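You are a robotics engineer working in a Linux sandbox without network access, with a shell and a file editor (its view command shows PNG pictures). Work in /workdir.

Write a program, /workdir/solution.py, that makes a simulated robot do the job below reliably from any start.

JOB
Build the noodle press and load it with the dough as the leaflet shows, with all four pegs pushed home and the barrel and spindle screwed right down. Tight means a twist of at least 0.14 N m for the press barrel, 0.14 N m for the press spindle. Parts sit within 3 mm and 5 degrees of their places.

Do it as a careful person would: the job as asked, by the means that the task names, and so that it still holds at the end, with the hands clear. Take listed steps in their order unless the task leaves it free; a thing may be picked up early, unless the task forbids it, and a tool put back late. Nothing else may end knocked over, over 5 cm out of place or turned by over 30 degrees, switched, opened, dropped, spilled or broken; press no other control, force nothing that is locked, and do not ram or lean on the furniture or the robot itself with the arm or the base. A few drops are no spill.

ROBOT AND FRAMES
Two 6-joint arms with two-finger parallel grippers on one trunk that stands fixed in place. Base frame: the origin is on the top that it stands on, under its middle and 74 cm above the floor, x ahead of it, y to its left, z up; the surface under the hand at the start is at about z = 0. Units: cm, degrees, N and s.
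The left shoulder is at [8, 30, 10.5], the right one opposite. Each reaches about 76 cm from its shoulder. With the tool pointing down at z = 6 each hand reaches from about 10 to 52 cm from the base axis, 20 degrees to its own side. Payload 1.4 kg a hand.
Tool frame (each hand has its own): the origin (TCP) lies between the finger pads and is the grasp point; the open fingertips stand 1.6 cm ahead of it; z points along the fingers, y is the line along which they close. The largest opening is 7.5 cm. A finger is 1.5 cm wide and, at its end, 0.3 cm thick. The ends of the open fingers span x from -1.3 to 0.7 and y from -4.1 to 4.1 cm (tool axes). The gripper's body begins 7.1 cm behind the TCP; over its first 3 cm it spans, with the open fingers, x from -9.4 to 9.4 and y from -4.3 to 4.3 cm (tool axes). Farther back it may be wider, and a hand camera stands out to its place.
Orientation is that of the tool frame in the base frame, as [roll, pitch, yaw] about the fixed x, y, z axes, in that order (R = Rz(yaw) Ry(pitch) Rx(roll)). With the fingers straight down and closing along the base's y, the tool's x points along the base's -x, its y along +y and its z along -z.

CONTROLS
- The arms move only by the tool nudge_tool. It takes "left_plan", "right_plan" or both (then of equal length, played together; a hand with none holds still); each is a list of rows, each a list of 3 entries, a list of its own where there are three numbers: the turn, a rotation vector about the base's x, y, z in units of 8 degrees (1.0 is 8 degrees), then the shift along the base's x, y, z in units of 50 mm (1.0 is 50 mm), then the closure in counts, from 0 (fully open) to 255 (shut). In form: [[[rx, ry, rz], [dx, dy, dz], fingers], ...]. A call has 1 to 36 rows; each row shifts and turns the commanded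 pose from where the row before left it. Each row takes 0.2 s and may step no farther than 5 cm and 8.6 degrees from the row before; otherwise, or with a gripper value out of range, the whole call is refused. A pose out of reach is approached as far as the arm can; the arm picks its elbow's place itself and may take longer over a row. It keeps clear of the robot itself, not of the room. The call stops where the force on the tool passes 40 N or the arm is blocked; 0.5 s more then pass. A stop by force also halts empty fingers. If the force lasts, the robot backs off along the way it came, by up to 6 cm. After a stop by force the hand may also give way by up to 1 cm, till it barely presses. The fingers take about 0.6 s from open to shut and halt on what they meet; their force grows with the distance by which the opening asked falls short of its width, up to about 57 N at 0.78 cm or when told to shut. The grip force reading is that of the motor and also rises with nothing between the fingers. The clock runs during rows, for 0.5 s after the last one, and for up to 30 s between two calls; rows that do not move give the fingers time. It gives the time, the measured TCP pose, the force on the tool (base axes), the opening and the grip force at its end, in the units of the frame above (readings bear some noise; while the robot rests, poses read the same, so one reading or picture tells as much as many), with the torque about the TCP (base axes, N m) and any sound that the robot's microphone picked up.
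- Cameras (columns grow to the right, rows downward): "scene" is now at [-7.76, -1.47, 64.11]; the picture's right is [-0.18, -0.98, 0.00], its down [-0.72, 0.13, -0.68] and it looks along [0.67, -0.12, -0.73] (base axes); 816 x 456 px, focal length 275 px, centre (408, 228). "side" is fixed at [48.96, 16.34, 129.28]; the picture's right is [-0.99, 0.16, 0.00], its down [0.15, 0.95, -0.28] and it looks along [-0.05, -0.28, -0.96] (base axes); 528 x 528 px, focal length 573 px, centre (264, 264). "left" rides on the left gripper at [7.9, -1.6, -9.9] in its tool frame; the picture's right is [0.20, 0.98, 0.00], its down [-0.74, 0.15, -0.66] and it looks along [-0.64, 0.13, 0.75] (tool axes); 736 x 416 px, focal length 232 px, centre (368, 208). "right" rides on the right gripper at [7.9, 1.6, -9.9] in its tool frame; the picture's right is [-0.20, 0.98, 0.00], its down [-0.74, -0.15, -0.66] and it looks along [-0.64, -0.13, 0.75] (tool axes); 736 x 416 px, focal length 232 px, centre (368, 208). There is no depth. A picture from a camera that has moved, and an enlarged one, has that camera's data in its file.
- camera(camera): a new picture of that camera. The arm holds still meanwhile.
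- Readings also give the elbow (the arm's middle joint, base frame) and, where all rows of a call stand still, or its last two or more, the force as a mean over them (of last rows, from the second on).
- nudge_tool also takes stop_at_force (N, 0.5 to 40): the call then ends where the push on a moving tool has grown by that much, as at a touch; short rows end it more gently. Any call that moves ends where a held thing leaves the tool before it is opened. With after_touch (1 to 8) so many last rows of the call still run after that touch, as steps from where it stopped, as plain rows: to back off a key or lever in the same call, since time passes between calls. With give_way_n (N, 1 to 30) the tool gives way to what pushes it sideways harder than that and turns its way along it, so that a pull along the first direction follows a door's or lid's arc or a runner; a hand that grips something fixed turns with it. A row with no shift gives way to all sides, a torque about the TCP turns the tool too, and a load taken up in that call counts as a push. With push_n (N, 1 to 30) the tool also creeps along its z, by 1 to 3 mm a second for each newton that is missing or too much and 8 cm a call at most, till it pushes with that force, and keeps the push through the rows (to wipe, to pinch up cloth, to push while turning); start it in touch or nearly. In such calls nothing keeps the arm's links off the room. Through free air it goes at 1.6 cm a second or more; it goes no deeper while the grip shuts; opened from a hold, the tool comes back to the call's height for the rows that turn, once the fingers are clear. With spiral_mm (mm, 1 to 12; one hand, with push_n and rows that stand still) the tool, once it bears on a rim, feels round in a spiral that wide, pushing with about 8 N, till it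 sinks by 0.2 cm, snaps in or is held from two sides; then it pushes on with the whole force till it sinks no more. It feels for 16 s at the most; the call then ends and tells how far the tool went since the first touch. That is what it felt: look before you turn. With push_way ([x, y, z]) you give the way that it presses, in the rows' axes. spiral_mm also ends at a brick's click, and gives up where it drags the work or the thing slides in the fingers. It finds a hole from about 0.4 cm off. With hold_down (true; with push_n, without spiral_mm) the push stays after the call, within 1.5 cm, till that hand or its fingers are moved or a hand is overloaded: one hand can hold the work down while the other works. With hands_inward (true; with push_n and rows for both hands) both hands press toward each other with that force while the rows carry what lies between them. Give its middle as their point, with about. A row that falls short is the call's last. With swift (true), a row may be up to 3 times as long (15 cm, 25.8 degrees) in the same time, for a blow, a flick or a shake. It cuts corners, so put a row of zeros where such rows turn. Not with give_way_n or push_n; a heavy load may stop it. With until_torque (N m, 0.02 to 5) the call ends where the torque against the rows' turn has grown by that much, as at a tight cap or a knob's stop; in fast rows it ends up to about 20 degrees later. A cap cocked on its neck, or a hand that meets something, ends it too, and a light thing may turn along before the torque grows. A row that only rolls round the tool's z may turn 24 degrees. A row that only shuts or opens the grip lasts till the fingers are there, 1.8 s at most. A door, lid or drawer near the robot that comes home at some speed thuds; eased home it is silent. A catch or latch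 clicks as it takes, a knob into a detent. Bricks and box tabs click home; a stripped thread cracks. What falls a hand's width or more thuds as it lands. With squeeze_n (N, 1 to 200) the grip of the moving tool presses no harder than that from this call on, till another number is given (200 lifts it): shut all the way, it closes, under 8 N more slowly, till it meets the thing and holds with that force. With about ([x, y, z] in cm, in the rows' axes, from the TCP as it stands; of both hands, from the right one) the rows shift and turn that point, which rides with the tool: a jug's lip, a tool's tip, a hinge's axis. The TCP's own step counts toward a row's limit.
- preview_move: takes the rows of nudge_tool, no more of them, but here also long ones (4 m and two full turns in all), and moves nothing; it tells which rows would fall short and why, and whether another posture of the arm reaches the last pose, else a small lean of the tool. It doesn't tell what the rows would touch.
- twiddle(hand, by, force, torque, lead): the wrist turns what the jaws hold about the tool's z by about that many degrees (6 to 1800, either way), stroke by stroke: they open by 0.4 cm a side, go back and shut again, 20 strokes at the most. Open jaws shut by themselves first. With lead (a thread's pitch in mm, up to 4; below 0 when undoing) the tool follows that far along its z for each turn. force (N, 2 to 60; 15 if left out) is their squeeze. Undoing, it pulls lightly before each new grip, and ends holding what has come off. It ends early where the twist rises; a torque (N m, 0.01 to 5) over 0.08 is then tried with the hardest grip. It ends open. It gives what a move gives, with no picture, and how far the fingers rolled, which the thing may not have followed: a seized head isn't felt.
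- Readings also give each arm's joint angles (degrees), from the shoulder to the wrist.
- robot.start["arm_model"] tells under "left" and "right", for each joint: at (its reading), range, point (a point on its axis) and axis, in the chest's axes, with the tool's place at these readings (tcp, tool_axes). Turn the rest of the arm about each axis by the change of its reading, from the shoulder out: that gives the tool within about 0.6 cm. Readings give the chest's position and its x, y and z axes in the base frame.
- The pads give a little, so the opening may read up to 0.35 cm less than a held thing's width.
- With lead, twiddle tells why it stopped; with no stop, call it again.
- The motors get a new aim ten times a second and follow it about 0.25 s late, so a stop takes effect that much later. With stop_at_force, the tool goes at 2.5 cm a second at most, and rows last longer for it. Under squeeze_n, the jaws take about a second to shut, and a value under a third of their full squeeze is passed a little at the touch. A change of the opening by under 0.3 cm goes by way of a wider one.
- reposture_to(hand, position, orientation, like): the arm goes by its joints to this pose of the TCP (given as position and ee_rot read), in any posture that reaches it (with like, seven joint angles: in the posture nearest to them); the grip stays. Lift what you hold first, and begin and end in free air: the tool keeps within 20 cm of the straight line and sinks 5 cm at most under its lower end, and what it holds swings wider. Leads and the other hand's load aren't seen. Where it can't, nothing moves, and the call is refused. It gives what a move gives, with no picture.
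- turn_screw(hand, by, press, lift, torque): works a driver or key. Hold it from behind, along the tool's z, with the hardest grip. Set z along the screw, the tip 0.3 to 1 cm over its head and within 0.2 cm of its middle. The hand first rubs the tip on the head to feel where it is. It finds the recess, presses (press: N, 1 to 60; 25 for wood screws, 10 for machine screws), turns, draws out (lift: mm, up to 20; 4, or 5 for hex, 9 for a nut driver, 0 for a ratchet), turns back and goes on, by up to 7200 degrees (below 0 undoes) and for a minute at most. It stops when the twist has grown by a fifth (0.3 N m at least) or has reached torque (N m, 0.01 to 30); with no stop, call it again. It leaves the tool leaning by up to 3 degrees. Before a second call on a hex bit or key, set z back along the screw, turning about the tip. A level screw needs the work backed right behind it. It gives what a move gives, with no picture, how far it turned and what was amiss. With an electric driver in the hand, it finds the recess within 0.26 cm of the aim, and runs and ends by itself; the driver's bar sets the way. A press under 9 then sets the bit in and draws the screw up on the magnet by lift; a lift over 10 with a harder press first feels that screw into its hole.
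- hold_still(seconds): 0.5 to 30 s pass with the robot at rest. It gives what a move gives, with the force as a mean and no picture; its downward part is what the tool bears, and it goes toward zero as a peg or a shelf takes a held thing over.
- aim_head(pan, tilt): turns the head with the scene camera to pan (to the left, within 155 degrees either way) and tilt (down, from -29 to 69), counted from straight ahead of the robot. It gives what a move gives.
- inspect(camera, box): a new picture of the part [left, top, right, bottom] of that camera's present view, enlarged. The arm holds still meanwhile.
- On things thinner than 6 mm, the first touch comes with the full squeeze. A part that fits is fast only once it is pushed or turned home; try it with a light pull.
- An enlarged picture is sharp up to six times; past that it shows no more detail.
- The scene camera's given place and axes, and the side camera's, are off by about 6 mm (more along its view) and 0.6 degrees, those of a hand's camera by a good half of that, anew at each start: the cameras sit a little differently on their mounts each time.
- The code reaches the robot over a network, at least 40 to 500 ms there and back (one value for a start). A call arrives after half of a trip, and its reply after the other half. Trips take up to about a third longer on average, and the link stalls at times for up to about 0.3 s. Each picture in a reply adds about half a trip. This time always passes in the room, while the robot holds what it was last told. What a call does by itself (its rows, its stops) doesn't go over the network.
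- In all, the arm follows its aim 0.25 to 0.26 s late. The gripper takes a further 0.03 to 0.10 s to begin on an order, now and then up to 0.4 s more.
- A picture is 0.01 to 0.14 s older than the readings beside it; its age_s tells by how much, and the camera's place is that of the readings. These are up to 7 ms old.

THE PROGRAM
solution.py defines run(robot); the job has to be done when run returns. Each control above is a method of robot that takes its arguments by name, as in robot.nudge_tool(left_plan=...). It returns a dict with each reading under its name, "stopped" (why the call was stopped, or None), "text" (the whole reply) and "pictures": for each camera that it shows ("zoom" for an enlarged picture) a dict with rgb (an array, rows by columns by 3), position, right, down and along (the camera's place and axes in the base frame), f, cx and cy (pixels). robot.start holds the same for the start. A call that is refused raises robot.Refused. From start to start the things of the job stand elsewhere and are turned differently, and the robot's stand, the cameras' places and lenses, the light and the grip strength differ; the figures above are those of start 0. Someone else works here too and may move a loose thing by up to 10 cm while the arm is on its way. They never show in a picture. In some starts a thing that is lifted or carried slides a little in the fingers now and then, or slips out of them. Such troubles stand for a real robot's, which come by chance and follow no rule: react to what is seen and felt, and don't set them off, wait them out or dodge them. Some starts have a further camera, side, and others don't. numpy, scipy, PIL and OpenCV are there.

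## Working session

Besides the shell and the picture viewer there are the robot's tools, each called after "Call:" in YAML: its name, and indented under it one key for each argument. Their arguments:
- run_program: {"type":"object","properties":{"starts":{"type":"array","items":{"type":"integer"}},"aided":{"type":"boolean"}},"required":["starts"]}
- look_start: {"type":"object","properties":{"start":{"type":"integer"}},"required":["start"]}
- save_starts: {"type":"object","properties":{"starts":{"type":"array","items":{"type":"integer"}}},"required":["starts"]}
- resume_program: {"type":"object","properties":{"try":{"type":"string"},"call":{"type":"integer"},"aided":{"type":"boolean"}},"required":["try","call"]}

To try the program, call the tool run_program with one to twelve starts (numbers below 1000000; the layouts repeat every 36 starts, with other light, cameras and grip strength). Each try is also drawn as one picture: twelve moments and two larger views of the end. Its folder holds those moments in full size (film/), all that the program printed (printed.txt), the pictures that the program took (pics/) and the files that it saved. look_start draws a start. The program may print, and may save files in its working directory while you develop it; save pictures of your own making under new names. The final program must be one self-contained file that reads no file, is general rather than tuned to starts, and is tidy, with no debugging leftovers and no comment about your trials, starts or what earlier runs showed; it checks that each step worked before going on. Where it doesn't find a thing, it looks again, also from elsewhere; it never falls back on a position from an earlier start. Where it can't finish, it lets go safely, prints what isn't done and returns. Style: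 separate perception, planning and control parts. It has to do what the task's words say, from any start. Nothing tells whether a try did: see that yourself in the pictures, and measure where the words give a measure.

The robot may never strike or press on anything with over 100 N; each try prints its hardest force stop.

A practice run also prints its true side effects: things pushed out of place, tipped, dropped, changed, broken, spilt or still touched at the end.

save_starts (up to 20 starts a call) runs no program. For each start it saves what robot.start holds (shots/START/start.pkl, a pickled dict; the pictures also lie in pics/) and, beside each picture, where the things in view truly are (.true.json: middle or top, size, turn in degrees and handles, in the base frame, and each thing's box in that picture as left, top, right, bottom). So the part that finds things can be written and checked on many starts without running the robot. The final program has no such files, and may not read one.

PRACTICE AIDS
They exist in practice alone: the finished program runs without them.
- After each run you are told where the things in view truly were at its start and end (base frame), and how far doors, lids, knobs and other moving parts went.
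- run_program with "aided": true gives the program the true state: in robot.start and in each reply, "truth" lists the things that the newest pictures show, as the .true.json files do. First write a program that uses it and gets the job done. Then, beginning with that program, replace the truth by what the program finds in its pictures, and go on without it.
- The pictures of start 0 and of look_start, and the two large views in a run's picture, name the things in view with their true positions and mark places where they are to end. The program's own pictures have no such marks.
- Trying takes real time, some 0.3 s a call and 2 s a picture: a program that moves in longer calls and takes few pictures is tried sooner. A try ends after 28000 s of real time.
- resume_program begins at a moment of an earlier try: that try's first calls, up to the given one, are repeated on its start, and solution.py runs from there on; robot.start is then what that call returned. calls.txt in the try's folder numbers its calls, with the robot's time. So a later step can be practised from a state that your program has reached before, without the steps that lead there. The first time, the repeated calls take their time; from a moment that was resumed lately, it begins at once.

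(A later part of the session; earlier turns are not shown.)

View /workdir/pics/a.jpg

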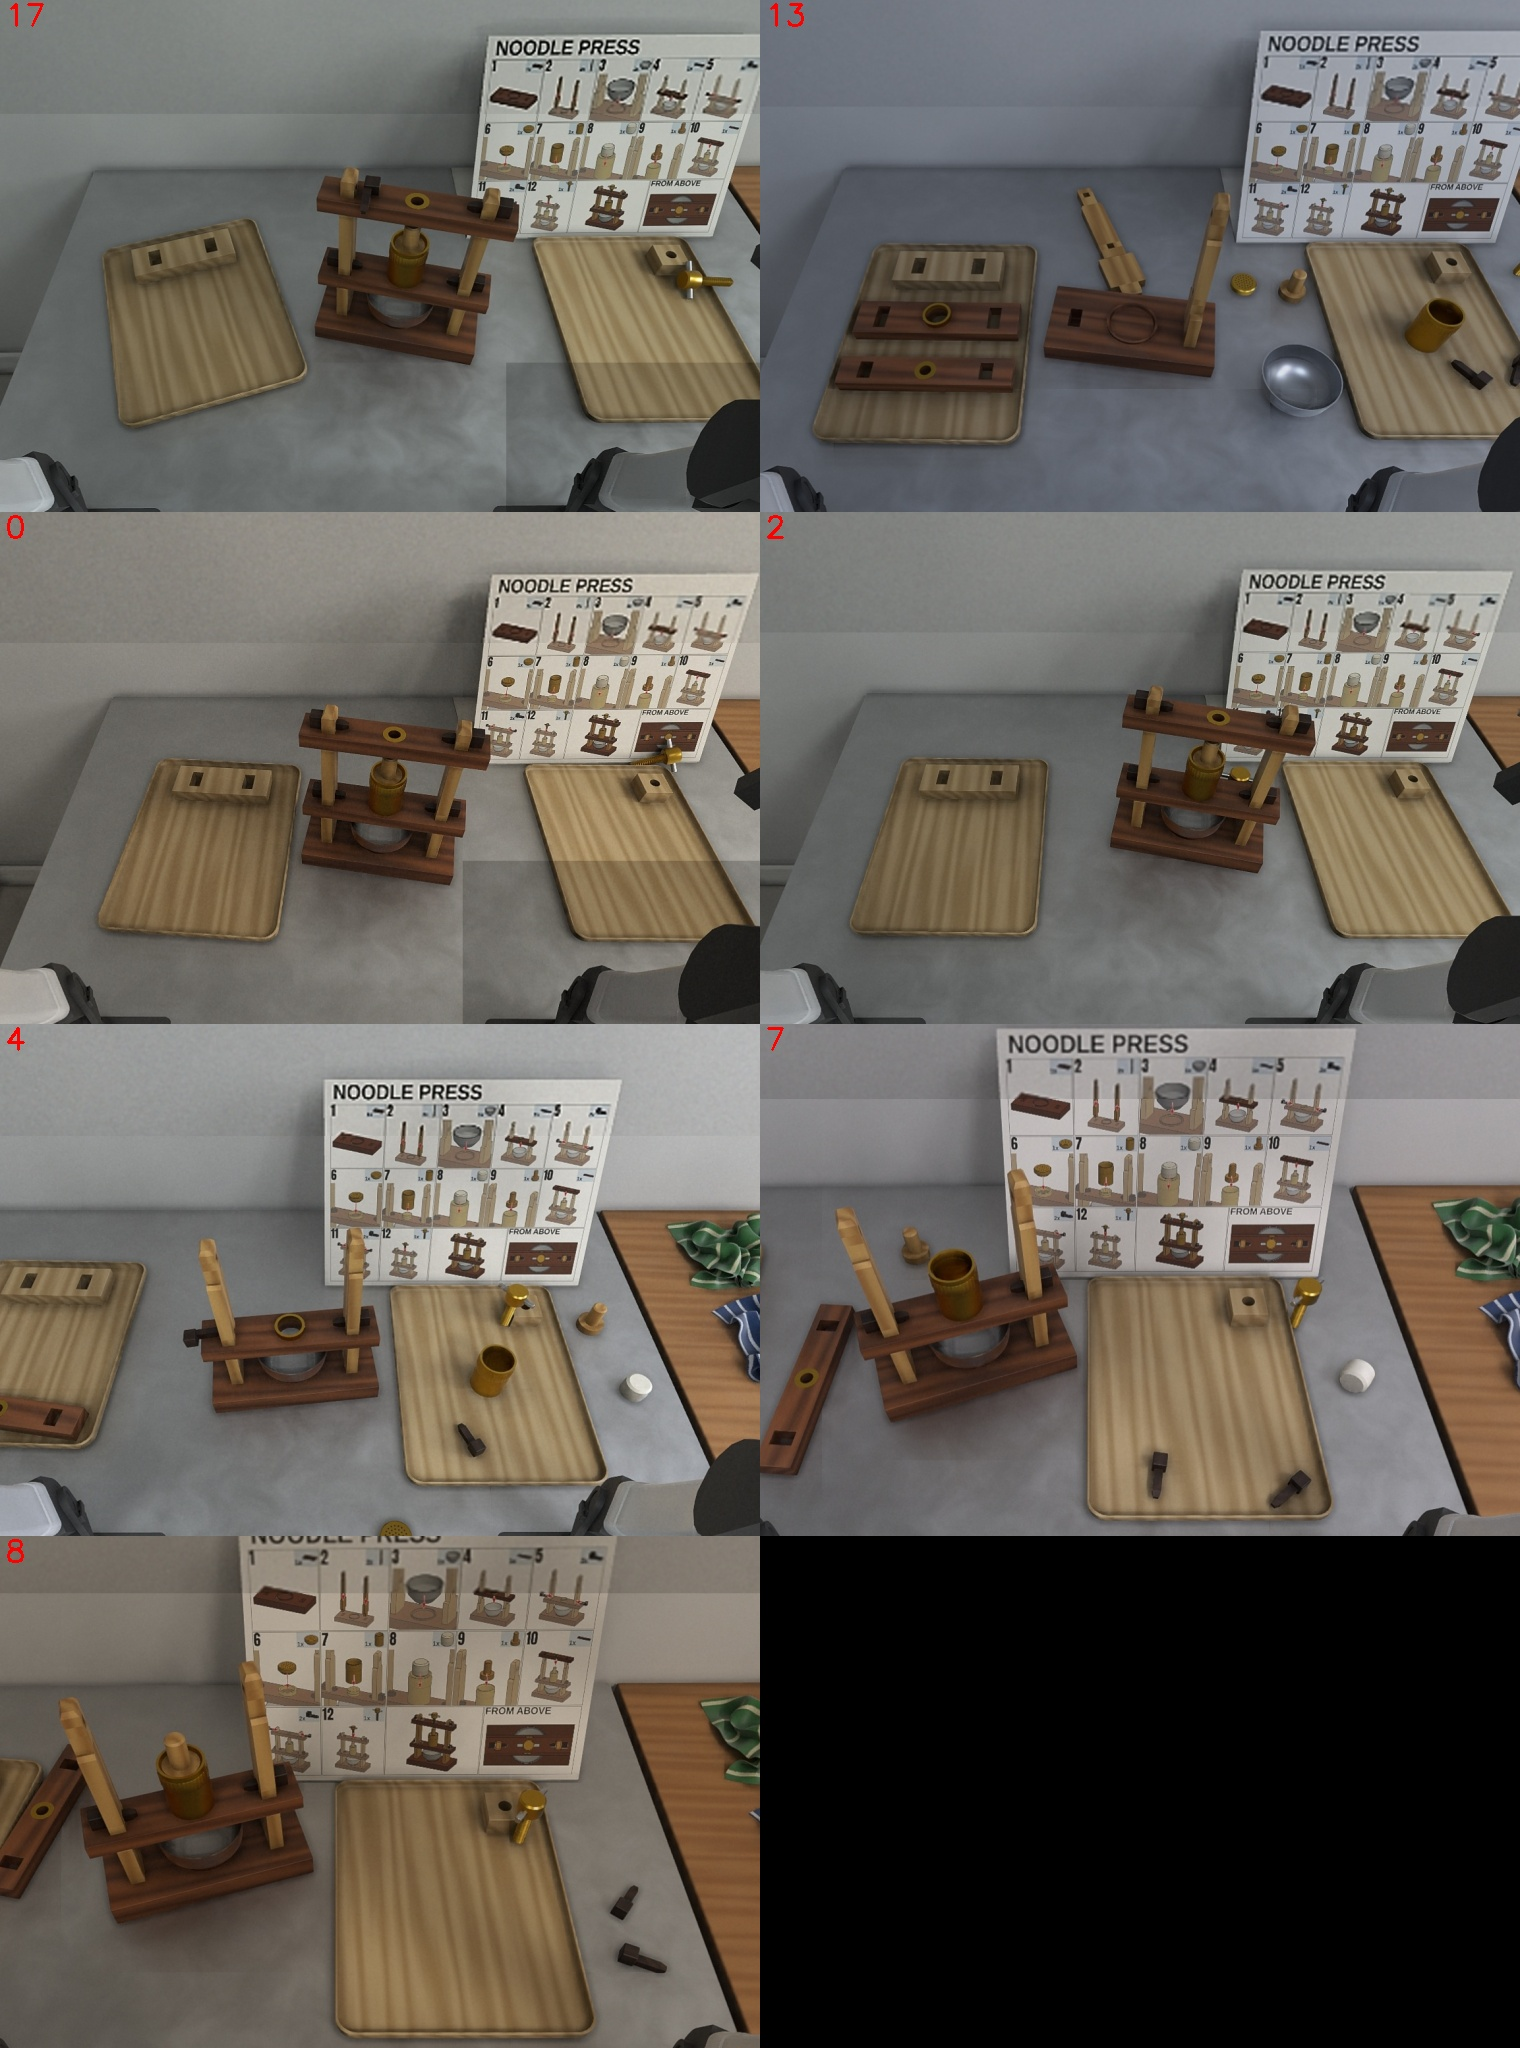

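```bash
cd /workdir; wc -l src/*.py; cat src/80_job.py src/90_run.py
```

```text
   155 src/10_geometry.py
   205 src/20_shapes.py
   140 src/22_hand.py
   328 src/25_parts.py
   145 src/28_world.py
   281 src/30_fit.py
   198 src/32_finder.py
    74 src/35_calibration.py
   285 src/40_eyes.py
   218 src/50_room.py
    95 src/52_holds.py
   353 src/54_planner.py
   189 src/60_arm.py
   174 src/70_skills.py
   419 src/80_job.py
    11 src/90_run.py
  3270 total


# ======================================================================
# Control: building the press
# ======================================================================

class Fitting:
    """A held part on its way into a seat; distances count from the seat, along the entry."""

    def __init__(self, arm, press, seat, hold):
        self.arm, self.press, self.seat, self.part = arm, press, seat, arm.held
        self.place = shift(-seat.offset(seat.drop)) @ inverse(press.T) @ hold.part
        self.back = inverse(hold.tool) @ hold.back
        self.standoff = seat.travel + STANDOFF

    @property
    def entry(self):
        return self.press.T[:3, :3] @ self.seat.entry

    def part_at(self, distance):
        return self.press.T @ shift(self.seat.offset(distance)) @ self.place

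    def tool_at(self, distance):
        return self.part_at(distance) @ inverse(self.part.T)

    def distance(self):
        return ((self.arm.tool @ self.part.T)[:3, 3] - self.part_at(0)[:3, 3]) @ self.entry

    def nose(self, distance):
        """The corners of the part's leading end."""
        corners = self.part.shape.vertices()
        depth = corners @ self.place[:3, :3].T @ self.seat.entry
        return apply(self.part_at(distance), corners[depth < depth.min() + 2.9])

    def focus(self):
        """Points round the spot where part and press meet."""
        return np.r_[self.nose(self.standoff), self.nose(self.standoff - 3)]


class Screwing:
    """A threaded part on the press and the hand that turns it; headings count in the base's frame."""

    def __init__(self, world, seat, turning):
        self.world, self.seat, self.arm, self.grip = world, seat, turning.arm, turning.grip
        self.first, self.last = turning.heading, turning.heading - turning.span
        self.middle = turning.heading - turning.span / 2
        self.opening = opening_for(self.grip.width, 0.6)

    @property
    def place(self):
        return self.world.seated[self.seat]

    def height(self):
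        return self.place[2, 3] - self.seat.pose[2, 3]

    def tool_at(self, heading):
        return self.world.one(BASE).T @ shift(self.place[:3, 3]) @ rot_z(heading) @ self.grip.pose

    def heading(self):
        fingers = (inverse(self.world.one(BASE).T) @ self.arm.tool)[:3, 2]
        return self.middle + wrap(azimuth(fingers) - self.middle)

    def arc_to(self, heading):
        return self.tool_at(np.linspace(self.heading(), heading, 12)[1:])

    def start(self):
        """The heading at which the next stroke begins, and how wide the part is between the fingers there."""
        if self.seat.kind is not SPINDLE:
            return self.first, self.grip.width
        bar = yaw_of(self.place)
        knob = self.first - max(0.0, (self.first - bar + 12) % 180 - 24)
        ends = self.first - max(0.0, (self.first - bar + 96) % 180 - 6)
        return max((knob, 3.0), (ends, self.grip.width))

    def note_turn(self, degrees):
        sunk = min(PITCH * degrees / 360, max(self.height(), 0))
        self.world.set_seat(self.seat, shift(-sunk * UP) @ self.place @ rot_z(-degrees))


class Builder(Hands):
    """The skills that put the parts together."""
    SNUG, TIGHT = 0.18, 0.2      # N m: where a stroke stops, and what counts as tight for all the reading's error
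    PEG_HOME = 3.25              # a peg's head and its post together are no wider than this

    @property
    def press(self):
        return self.world.one(BASE)

    def carry_base(self, move):
        """Carries the base level and just over the table, since its ring gives little to hold."""
        arm, base, way = move.arm, move.part, move.put
        start = base.T
        self.pick(arm, base, move.take)
        tools = way @ inverse(start) @ move.take.part @ inverse(base.T)
        arm.trace(shift(HOVER * UP) @ tools, 0.25)
        arm.slide(shift(0.6 * UP) @ tools[-1], 0.15)
        arm.slide(shift(-0.1 * UP) @ tools[-1], 0.1, False)
        self.release(arm, shift(BACK_OFF * UP) @ tools[-1], FINGER_GAP)
        base.T = way[-1]
        self.world.things.append(base)
        if not self.eyes.look(arm, base):
            raise Mishap('the base is not where it was set down', base)

    def place_base(self):
        """Brings the base to the site, where both arms reach round it."""
        if not self.press:
            raise Mishap('the base is not found')
        for _ in range(12):
            way = self.planner.way_for_base()
            move, turn = distance_between(way[0], way[-1])
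            arrived = move < 1.5 and turn < 6
            obstacles = self.planner.in_the_way(way[:1] if arrived else way)
            if obstacles:
                self.make(self.planner.move_off_site(obstacles[0]))
            elif arrived:
                self.planner.site, self.planner.reserved = self.press.T, self.press.T[None]
                return
            else:
                self.carry_base(self.planner.move_along(way))
        raise Mishap('the base does not get to its site')

    def take_for(self, seat):
        """Takes a part so that it can go into this seat; gives the arm that holds it."""
        for _ in range(6):
            move = self.planner.move_to_seat(seat)
            self.make(move)
            if move.arm.held:
                return move.arm
        raise Mishap('the %s was not got into the hand' % seat.name)

    def line_up(self, fitting):
        """Looks and corrects till the part waits right before its seat; fails if it has slid in the fingers."""
        arm, seat, grip = fitting.arm, fitting.seat, fitting.arm.grip
        for again in range(4):
            before = self.press.centre
            if not (self.eyes.look_from_head(arm, fitting.focus()) if arm.grip.blind
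                    else self.eyes.look(arm, self.press, fitting.focus())):
                raise Mishap('the %s and its place are not both in sight' % seat.name)
            if again and length(self.press.centre - before) > 0.7:
                raise Mishap('the press shifts as the %s comes near' % seat.name)
            if arm.grip is not grip:
                return False
            if arm.off(fitting.tool_at(fitting.distance())) < 0.35:
                break
            arm.settle(fitting.tool_at(fitting.standoff), 0.25)
        arm.settle(fitting.tool_at(seat.travel + 0.45), 0.11, 4)
        return True

    def wiggle(self, fitting, distance):
        """Circles and rocks the part a little while it is pushed toward a distance."""
        across, nose = unit(np.cross(fitting.entry, self.press.T[:3, 1])), fitting.nose(distance)
        rock = min(3.0, 40 / length(np.ptp(nose, axis=0)))
        tools = []
        for angle in range(0, 721, 30):
            swell = np.sin(angle / 4 * RAD)
            aside, axis = apply(turned_about((0, 0, 0), fitting.entry, np.array([angle, -angle])), [across])[:, 0]
            tools.append(shift(0.6 * swell * aside) @ turned_about(nose.mean(0), axis, rock * min(2 * swell, 1)))
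        fitting.arm.trace(np.array(tools) @ fitting.tool_at(distance), 0.15, False)

    def push_in(self, fitting):
        """Brings the part from the standoff to where it is let go; tells whether it got there."""
        arm, seat = fitting.arm, fitting.seat
        step, beyond = (0.5, 0.0) if seat.kind is PEG else (3.0, 0.3)
        snug = 0.13 if seat.kind is DIE else seat.slack
        stops = [*np.arange(seat.travel - 1, seat.drop + 0.2 * step, -step), seat.drop - beyond]
        for stop in stops:
            arm.slide(fitting.tool_at(stop), 0.12 if stop in (stops[0], stops[-1]) else 0.25, False)
            if fitting.distance() > max(stop + 0.35, seat.drop + snug):
                self.wiggle(fitting, max(stop - 0.3, fitting.distance() - 1.0))
                arm.slide(fitting.tool_at(stop), 0.12, False)
            if fitting.distance() > max(stop, seat.drop) + 0.35:
                return fitting.distance() < seat.drop + seat.slack
        return True

    def lower_dough(self, fitting):
        """Lowers the dough into the barrel's mouth; tells whether it still hangs straight in its light grip."""
        arm, grip, drop = fitting.arm, fitting.arm.grip, fitting.seat.drop
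        arm.slide(fitting.tool_at(drop), 0.12, False)
        if arm.off(fitting.tool_at(drop)) > 0.3:
            arm.shake_loose()
        return self.eyes.look(arm, None, fitting.nose(drop)) and arm.grip is grip and fitting.distance() < drop + 0.6

    def insert(self, arm, seat):
        """Brings the held part into its seat, and keeps hold of it."""
        grip = fitting = None
        for _ in range(4):
            if arm.grip is not grip:
                grip = arm.grip
                hold, = self.planner.at_seat(arm, seat, [grip])
                if np.isinf(hold.cost):
                    raise Mishap('the %s cannot be fitted as it is held' % seat.name)
                fitting = Fitting(arm, self.press, seat, hold)
                self.travel(arm, arm.model.solve(fitting.tool_at(fitting.standoff)))
            if self.line_up(fitting):
                if self.lower_dough(fitting) if seat.kind is DOUGH else self.push_in(fitting):
                    return fitting
                arm.slide(fitting.tool_at(fitting.standoff), 0.25)
        raise Mishap('the %s does not go in' % seat.name)

    def let_go(self, fitting):
        arm, seat = fitting.arm, fitting.seat
        tool = fitting.tool_at(max(fitting.distance(), seat.drop))
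        arm.slide(tool, 0.15, False)
        self.release(arm, tool @ fitting.back, 0.5)

    def start_thread(self, fitting):
        """Gives a threaded part its first turn, as far as the arm can go in this grip."""
        arm, tool = fitting.arm, fitting.tool_at(fitting.distance() - 0.2)
        tools = turned_about(fitting.part_at(0)[:3, 3], UP, -np.arange(0, 61, 5.0)) @ tool
        room = Room(arm.model, self.planner.bodies(arm), [(fitting.part.shape, fitting.part_at(fitting.seat.drop))])
        costs = sum(room.cost(tools[1:] @ end, opening_for(arm.grip.width, 0.5)) for end in (ORIGIN, fitting.back))
        count = np.isfinite(np.cumsum(costs)).sum()
        if count > 2:
            arm.trace(tools[:count - 1], 0.5, False)
            fitting.place = fitting.place @ rot_z(-5.0 * (count - 2))

    def push_home(self, seat):
        """Pinches a peg's head and its post together, so that no force is left over to shift the press."""
        arm, hold = self.planner.pinch_for(seat)
        tool, back = (inverse(self.press.T) @ T for T in (hold.tool, hold.back))
        self.travel(arm, arm.model.solve(hold.back), OPEN)
        focus = apply(hold.part @ shift(np.outer((-2.5, 0), (1, 0, 0))), PEG.skin).reshape(-1, 3)
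        if not self.eyes.look(arm, self.press, focus):
            raise Mishap('the %s is not in sight' % seat.name)
        tool, back = self.press.T @ tool, self.press.T @ back
        inward = -self.press.T[:3, :3] @ seat.entry
        arm.settle(moved(tool, 0.5 * step_between(tool, back)), 0.2, 2)
        arm.settle(tool, 0.15, 2)
        arm.slide(shift(0.6 * inward) @ tool, 0.15, False)
        arm.shut(25)
        arm.shut(45)
        width = arm.opening
        arm.open(OPEN)
        arm.slide(tool, 0.3)
        arm.slide(back)
        if not self.PEG_HOME - 0.6 < width < self.PEG_HOME:
            raise Mishap('the %s is not home' % seat.name)
        self.world.set_seat(seat, seat.pose)

    def follow_thread(self, arm, seat):
        """Looks how far a threaded part has turned and sunk."""
        doubts = [spread((1, 1, 0.01), (0.15, 0.15, 0.2)), spread((2, 2, 0.01), (0.3, 0.3, 0.5))]
        T = self.eyes.look_at_seat(arm, seat, self.world.seated[seat], doubts)
        if T is None:
            raise Mishap('the %s is not seen on its thread' % seat.name)
        self.world.set_seat(seat, level(T))

    def stroke(self, screwing, squeeze):
        """Turns the part till the hand's range ends or the part resists; gives the twist that it then bears."""
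        arm, start = screwing.arm, screwing.heading()
        arm.shut(squeeze)
        try:
            arm.trace(screwing.arc_to(screwing.last), 0.8 if screwing.height() > 0.2 else 0.5, False,
                      until_torque=self.SNUG)
        except Mishap as stop:
            if 'torque' not in str(stop):
                raise
            arm.trace(screwing.arc_to(screwing.heading() - 5), 0.2, False)
        twist, turn = arm.torque[2], start - screwing.heading()
        arm.open(screwing.opening)
        screwing.note_turn(turn)
        return twist - arm.torque[2]

    def screw_down(self, seat):
        """Turns a part stroke by stroke till it is right down and tight."""
        screwing = Screwing(self.world, seat, self.planner.turning_for(seat))
        arm, firmness, tight = screwing.arm, 1.0, 0
        self.travel(arm, arm.model.solve(screwing.tool_at(screwing.middle) @ shift(0, 0, -BACK_OFF)), screwing.opening)
        self.follow_thread(arm, seat)
        arm.slide(screwing.tool_at(screwing.middle))
        try:
            for count in range(45):
                arm.trace(screwing.arc_to(screwing.start()[0]), 0.9)
                if seat.kind is SPINDLE or count % 3 == 0 or tight:
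                    self.follow_thread(arm, seat)
                heading, width = screwing.start()
                if abs(heading - screwing.heading()) > 4:
                    arm.trace(screwing.arc_to(heading), 0.9)
                if arm.off(screwing.tool_at(heading)) > 0.3:
                    arm.settle(screwing.tool_at(heading), 0.25, 2)
                twist = self.stroke(screwing, firmness * 80 / width)
                tight = tight + 1 if twist > self.TIGHT else 0
                if tight == 2:
                    break
                if not tight and twist > 0.1 and screwing.height() < 0.15:
                    firmness = min(1.25 * firmness, 2.0)
        finally:
            arm.open(screwing.opening)
            arm.trace(screwing.arc_to(screwing.middle), 0.9)
            arm.slide(arm.tool @ shift(0, 0, -BACK_OFF))
        self.follow_thread(arm, seat)
        if tight < 2 or screwing.height() > 0.25:
            raise Mishap('the %s is not right down and tight' % seat.name)

    def check_seat(self, arm, seat, place):
        """Looks at a seat. A part that sits right there counts as fitted, one that sits wrong as loose."""
        if seat.kind is DOUGH:
            self.park(arm)
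            found = place if self.eyes.dough_in_barrel() else None
        else:
            doubts = [spread(2, 0.2), spread(5, 0.6), spread(8, 1.0)]
            if seat.kind is POST:
                doubts = [spread((0.7, 0.7, 0.5), (0.1, 0.1, rise)) for rise in (0.2, 0.8)]
            found = self.eyes.look_at_seat(arm, seat, place, doubts)
        self.world.set_seat(seat, None)
        if found is not None and seat.holds(found):
            along = seat.distance(found) * (seat.kind is PEG or seat.kind in TURNING_GRIPS)
            turn = yaw_of(found) * (seat.kind is SPINDLE)
            self.world.set_seat(seat, shift(along * seat.entry) @ seat.pose @ rot_z(turn))
        elif found is not None:
            self.world.things.append(Thing(seat.kind, self.press.T @ found))

    def visit_seat(self, seat):
        """Checks a seat with an empty hand."""
        arm, hold = self.planner.view_of(seat)
        if seat.kind is not DOUGH:
            self.travel(arm, arm.model.solve(hold.back), opening_for(hold.grip.width))
        expected = shift(seat.offset(seat.drop * (seat.kind is not DOUGH))) @ seat.pose
        self.check_seat(arm, seat, self.world.seated.get(seat, expected))

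    def fit_part(self, seat):
        arm = self.take_for(seat)
        fitting = self.insert(arm, seat)
        if seat.kind in TURNING_GRIPS:
            self.start_thread(fitting)
        distance = {PEG: fitting.distance(), DOUGH: 0.0}.get(seat.kind, seat.drop)
        place = shift(distance * seat.entry) @ fitting.place
        self.let_go(fitting)
        self.world.set_seat(seat, place)
        self.check_seat(arm, seat, place)
        if seat not in self.world.seated:
            raise Mishap('the %s does not sit right' % seat.name)

    def do_step(self, seat):
        if seat not in self.world.seated:
            self.fit_part(seat)
        if seat.kind is PEG:
            self.push_home(seat)
        if seat.kind in TURNING_GRIPS:
            self.screw_down(seat)


class Job(Builder):
    """The leaflet's steps in their order."""
    TRIES = 9
    TROUBLES = Mishap, Stuck, np.linalg.LinAlgError

    def __init__(self, robot):
        super().__init__(robot)
        self.steps_left = list(LEAFLET_ORDER)

    def insist(self, step, seat=None):
        """Does a step; after a mishap it takes stock and tries again."""
        self.planner.shunned, trouble = [], None
        for _ in range(self.TRIES):
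            try:
                if trouble:
                    self.take_stock(seat, getattr(trouble, 'suspect', None))
                return step(seat) if seat else step()
            except self.TROUBLES as error:
                trouble = error
                self.report(error)
        raise Stuck(str(trouble))

    @staticmethod
    def report(trouble):
        print('Taking stock: %s.' % trouble)

    def take_stock(self, seat, suspect):
        """Gets both hands empty and out of the way, and looks where everything is."""
        self.clear_hands()
        if suspect in self.world.things:
            self.world.distrust(suspect)
        spots = self.eyes.review_table()
        if not self.press:
            self.search(*spots)
        if seat and self.press and (seat in self.world.seated or seat.kind in self.world.missing()):
            self.visit_seat(seat)
            if self.world.missing():
                self.clear_hands()
                spots = self.eyes.review_table()
        self.search(*spots)
        if not self.press:
            raise Mishap('the base is not found')

    def survey_table(self):
        """Maps the table from the head; gives the spots on it, and which of them are hidden."""
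        self.fold_arms()
        for pan, tilt in ((0, 55), (8, 48), (-8, 62)):
            self.robot.aim_head(pan=pan, tilt=tilt)
            spots = self.eyes.map_table()
            if len(self.world.trays()) == 2:
                return spots
        raise Stuck('the trays are not found')

    def get_ready(self):
        spots = self.survey_table()
        self.insist(self.calibrate_arms)
        self.insist(lambda: self.search(*spots))
        self.insist(self.planner.choose_site)

    def build(self):
        self.get_ready()
        self.insist(self.place_base)
        self.assemble()

    def assemble(self):
        while self.steps_left:
            self.insist(self.do_step, self.steps_left[0])
            del self.steps_left[0]

    def withdraw(self):
        """Sets down what is held and takes both hands away."""
        for _ in range(3):
            try:
                return self.clear_hands()
            except self.TROUBLES as error:
                self.report(error)
        print('The hands could not be taken clear.')


def run(robot):
    job = Job(robot)
    try:
        job.build()
        print('The press is built and loaded.')
    except Job.TROUBLES as trouble:
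        print('Giving up: %s.' % trouble)
        print('Not done: %s.' % ', '.join(seat.name for seat in job.steps_left))
    job.withdraw()
```

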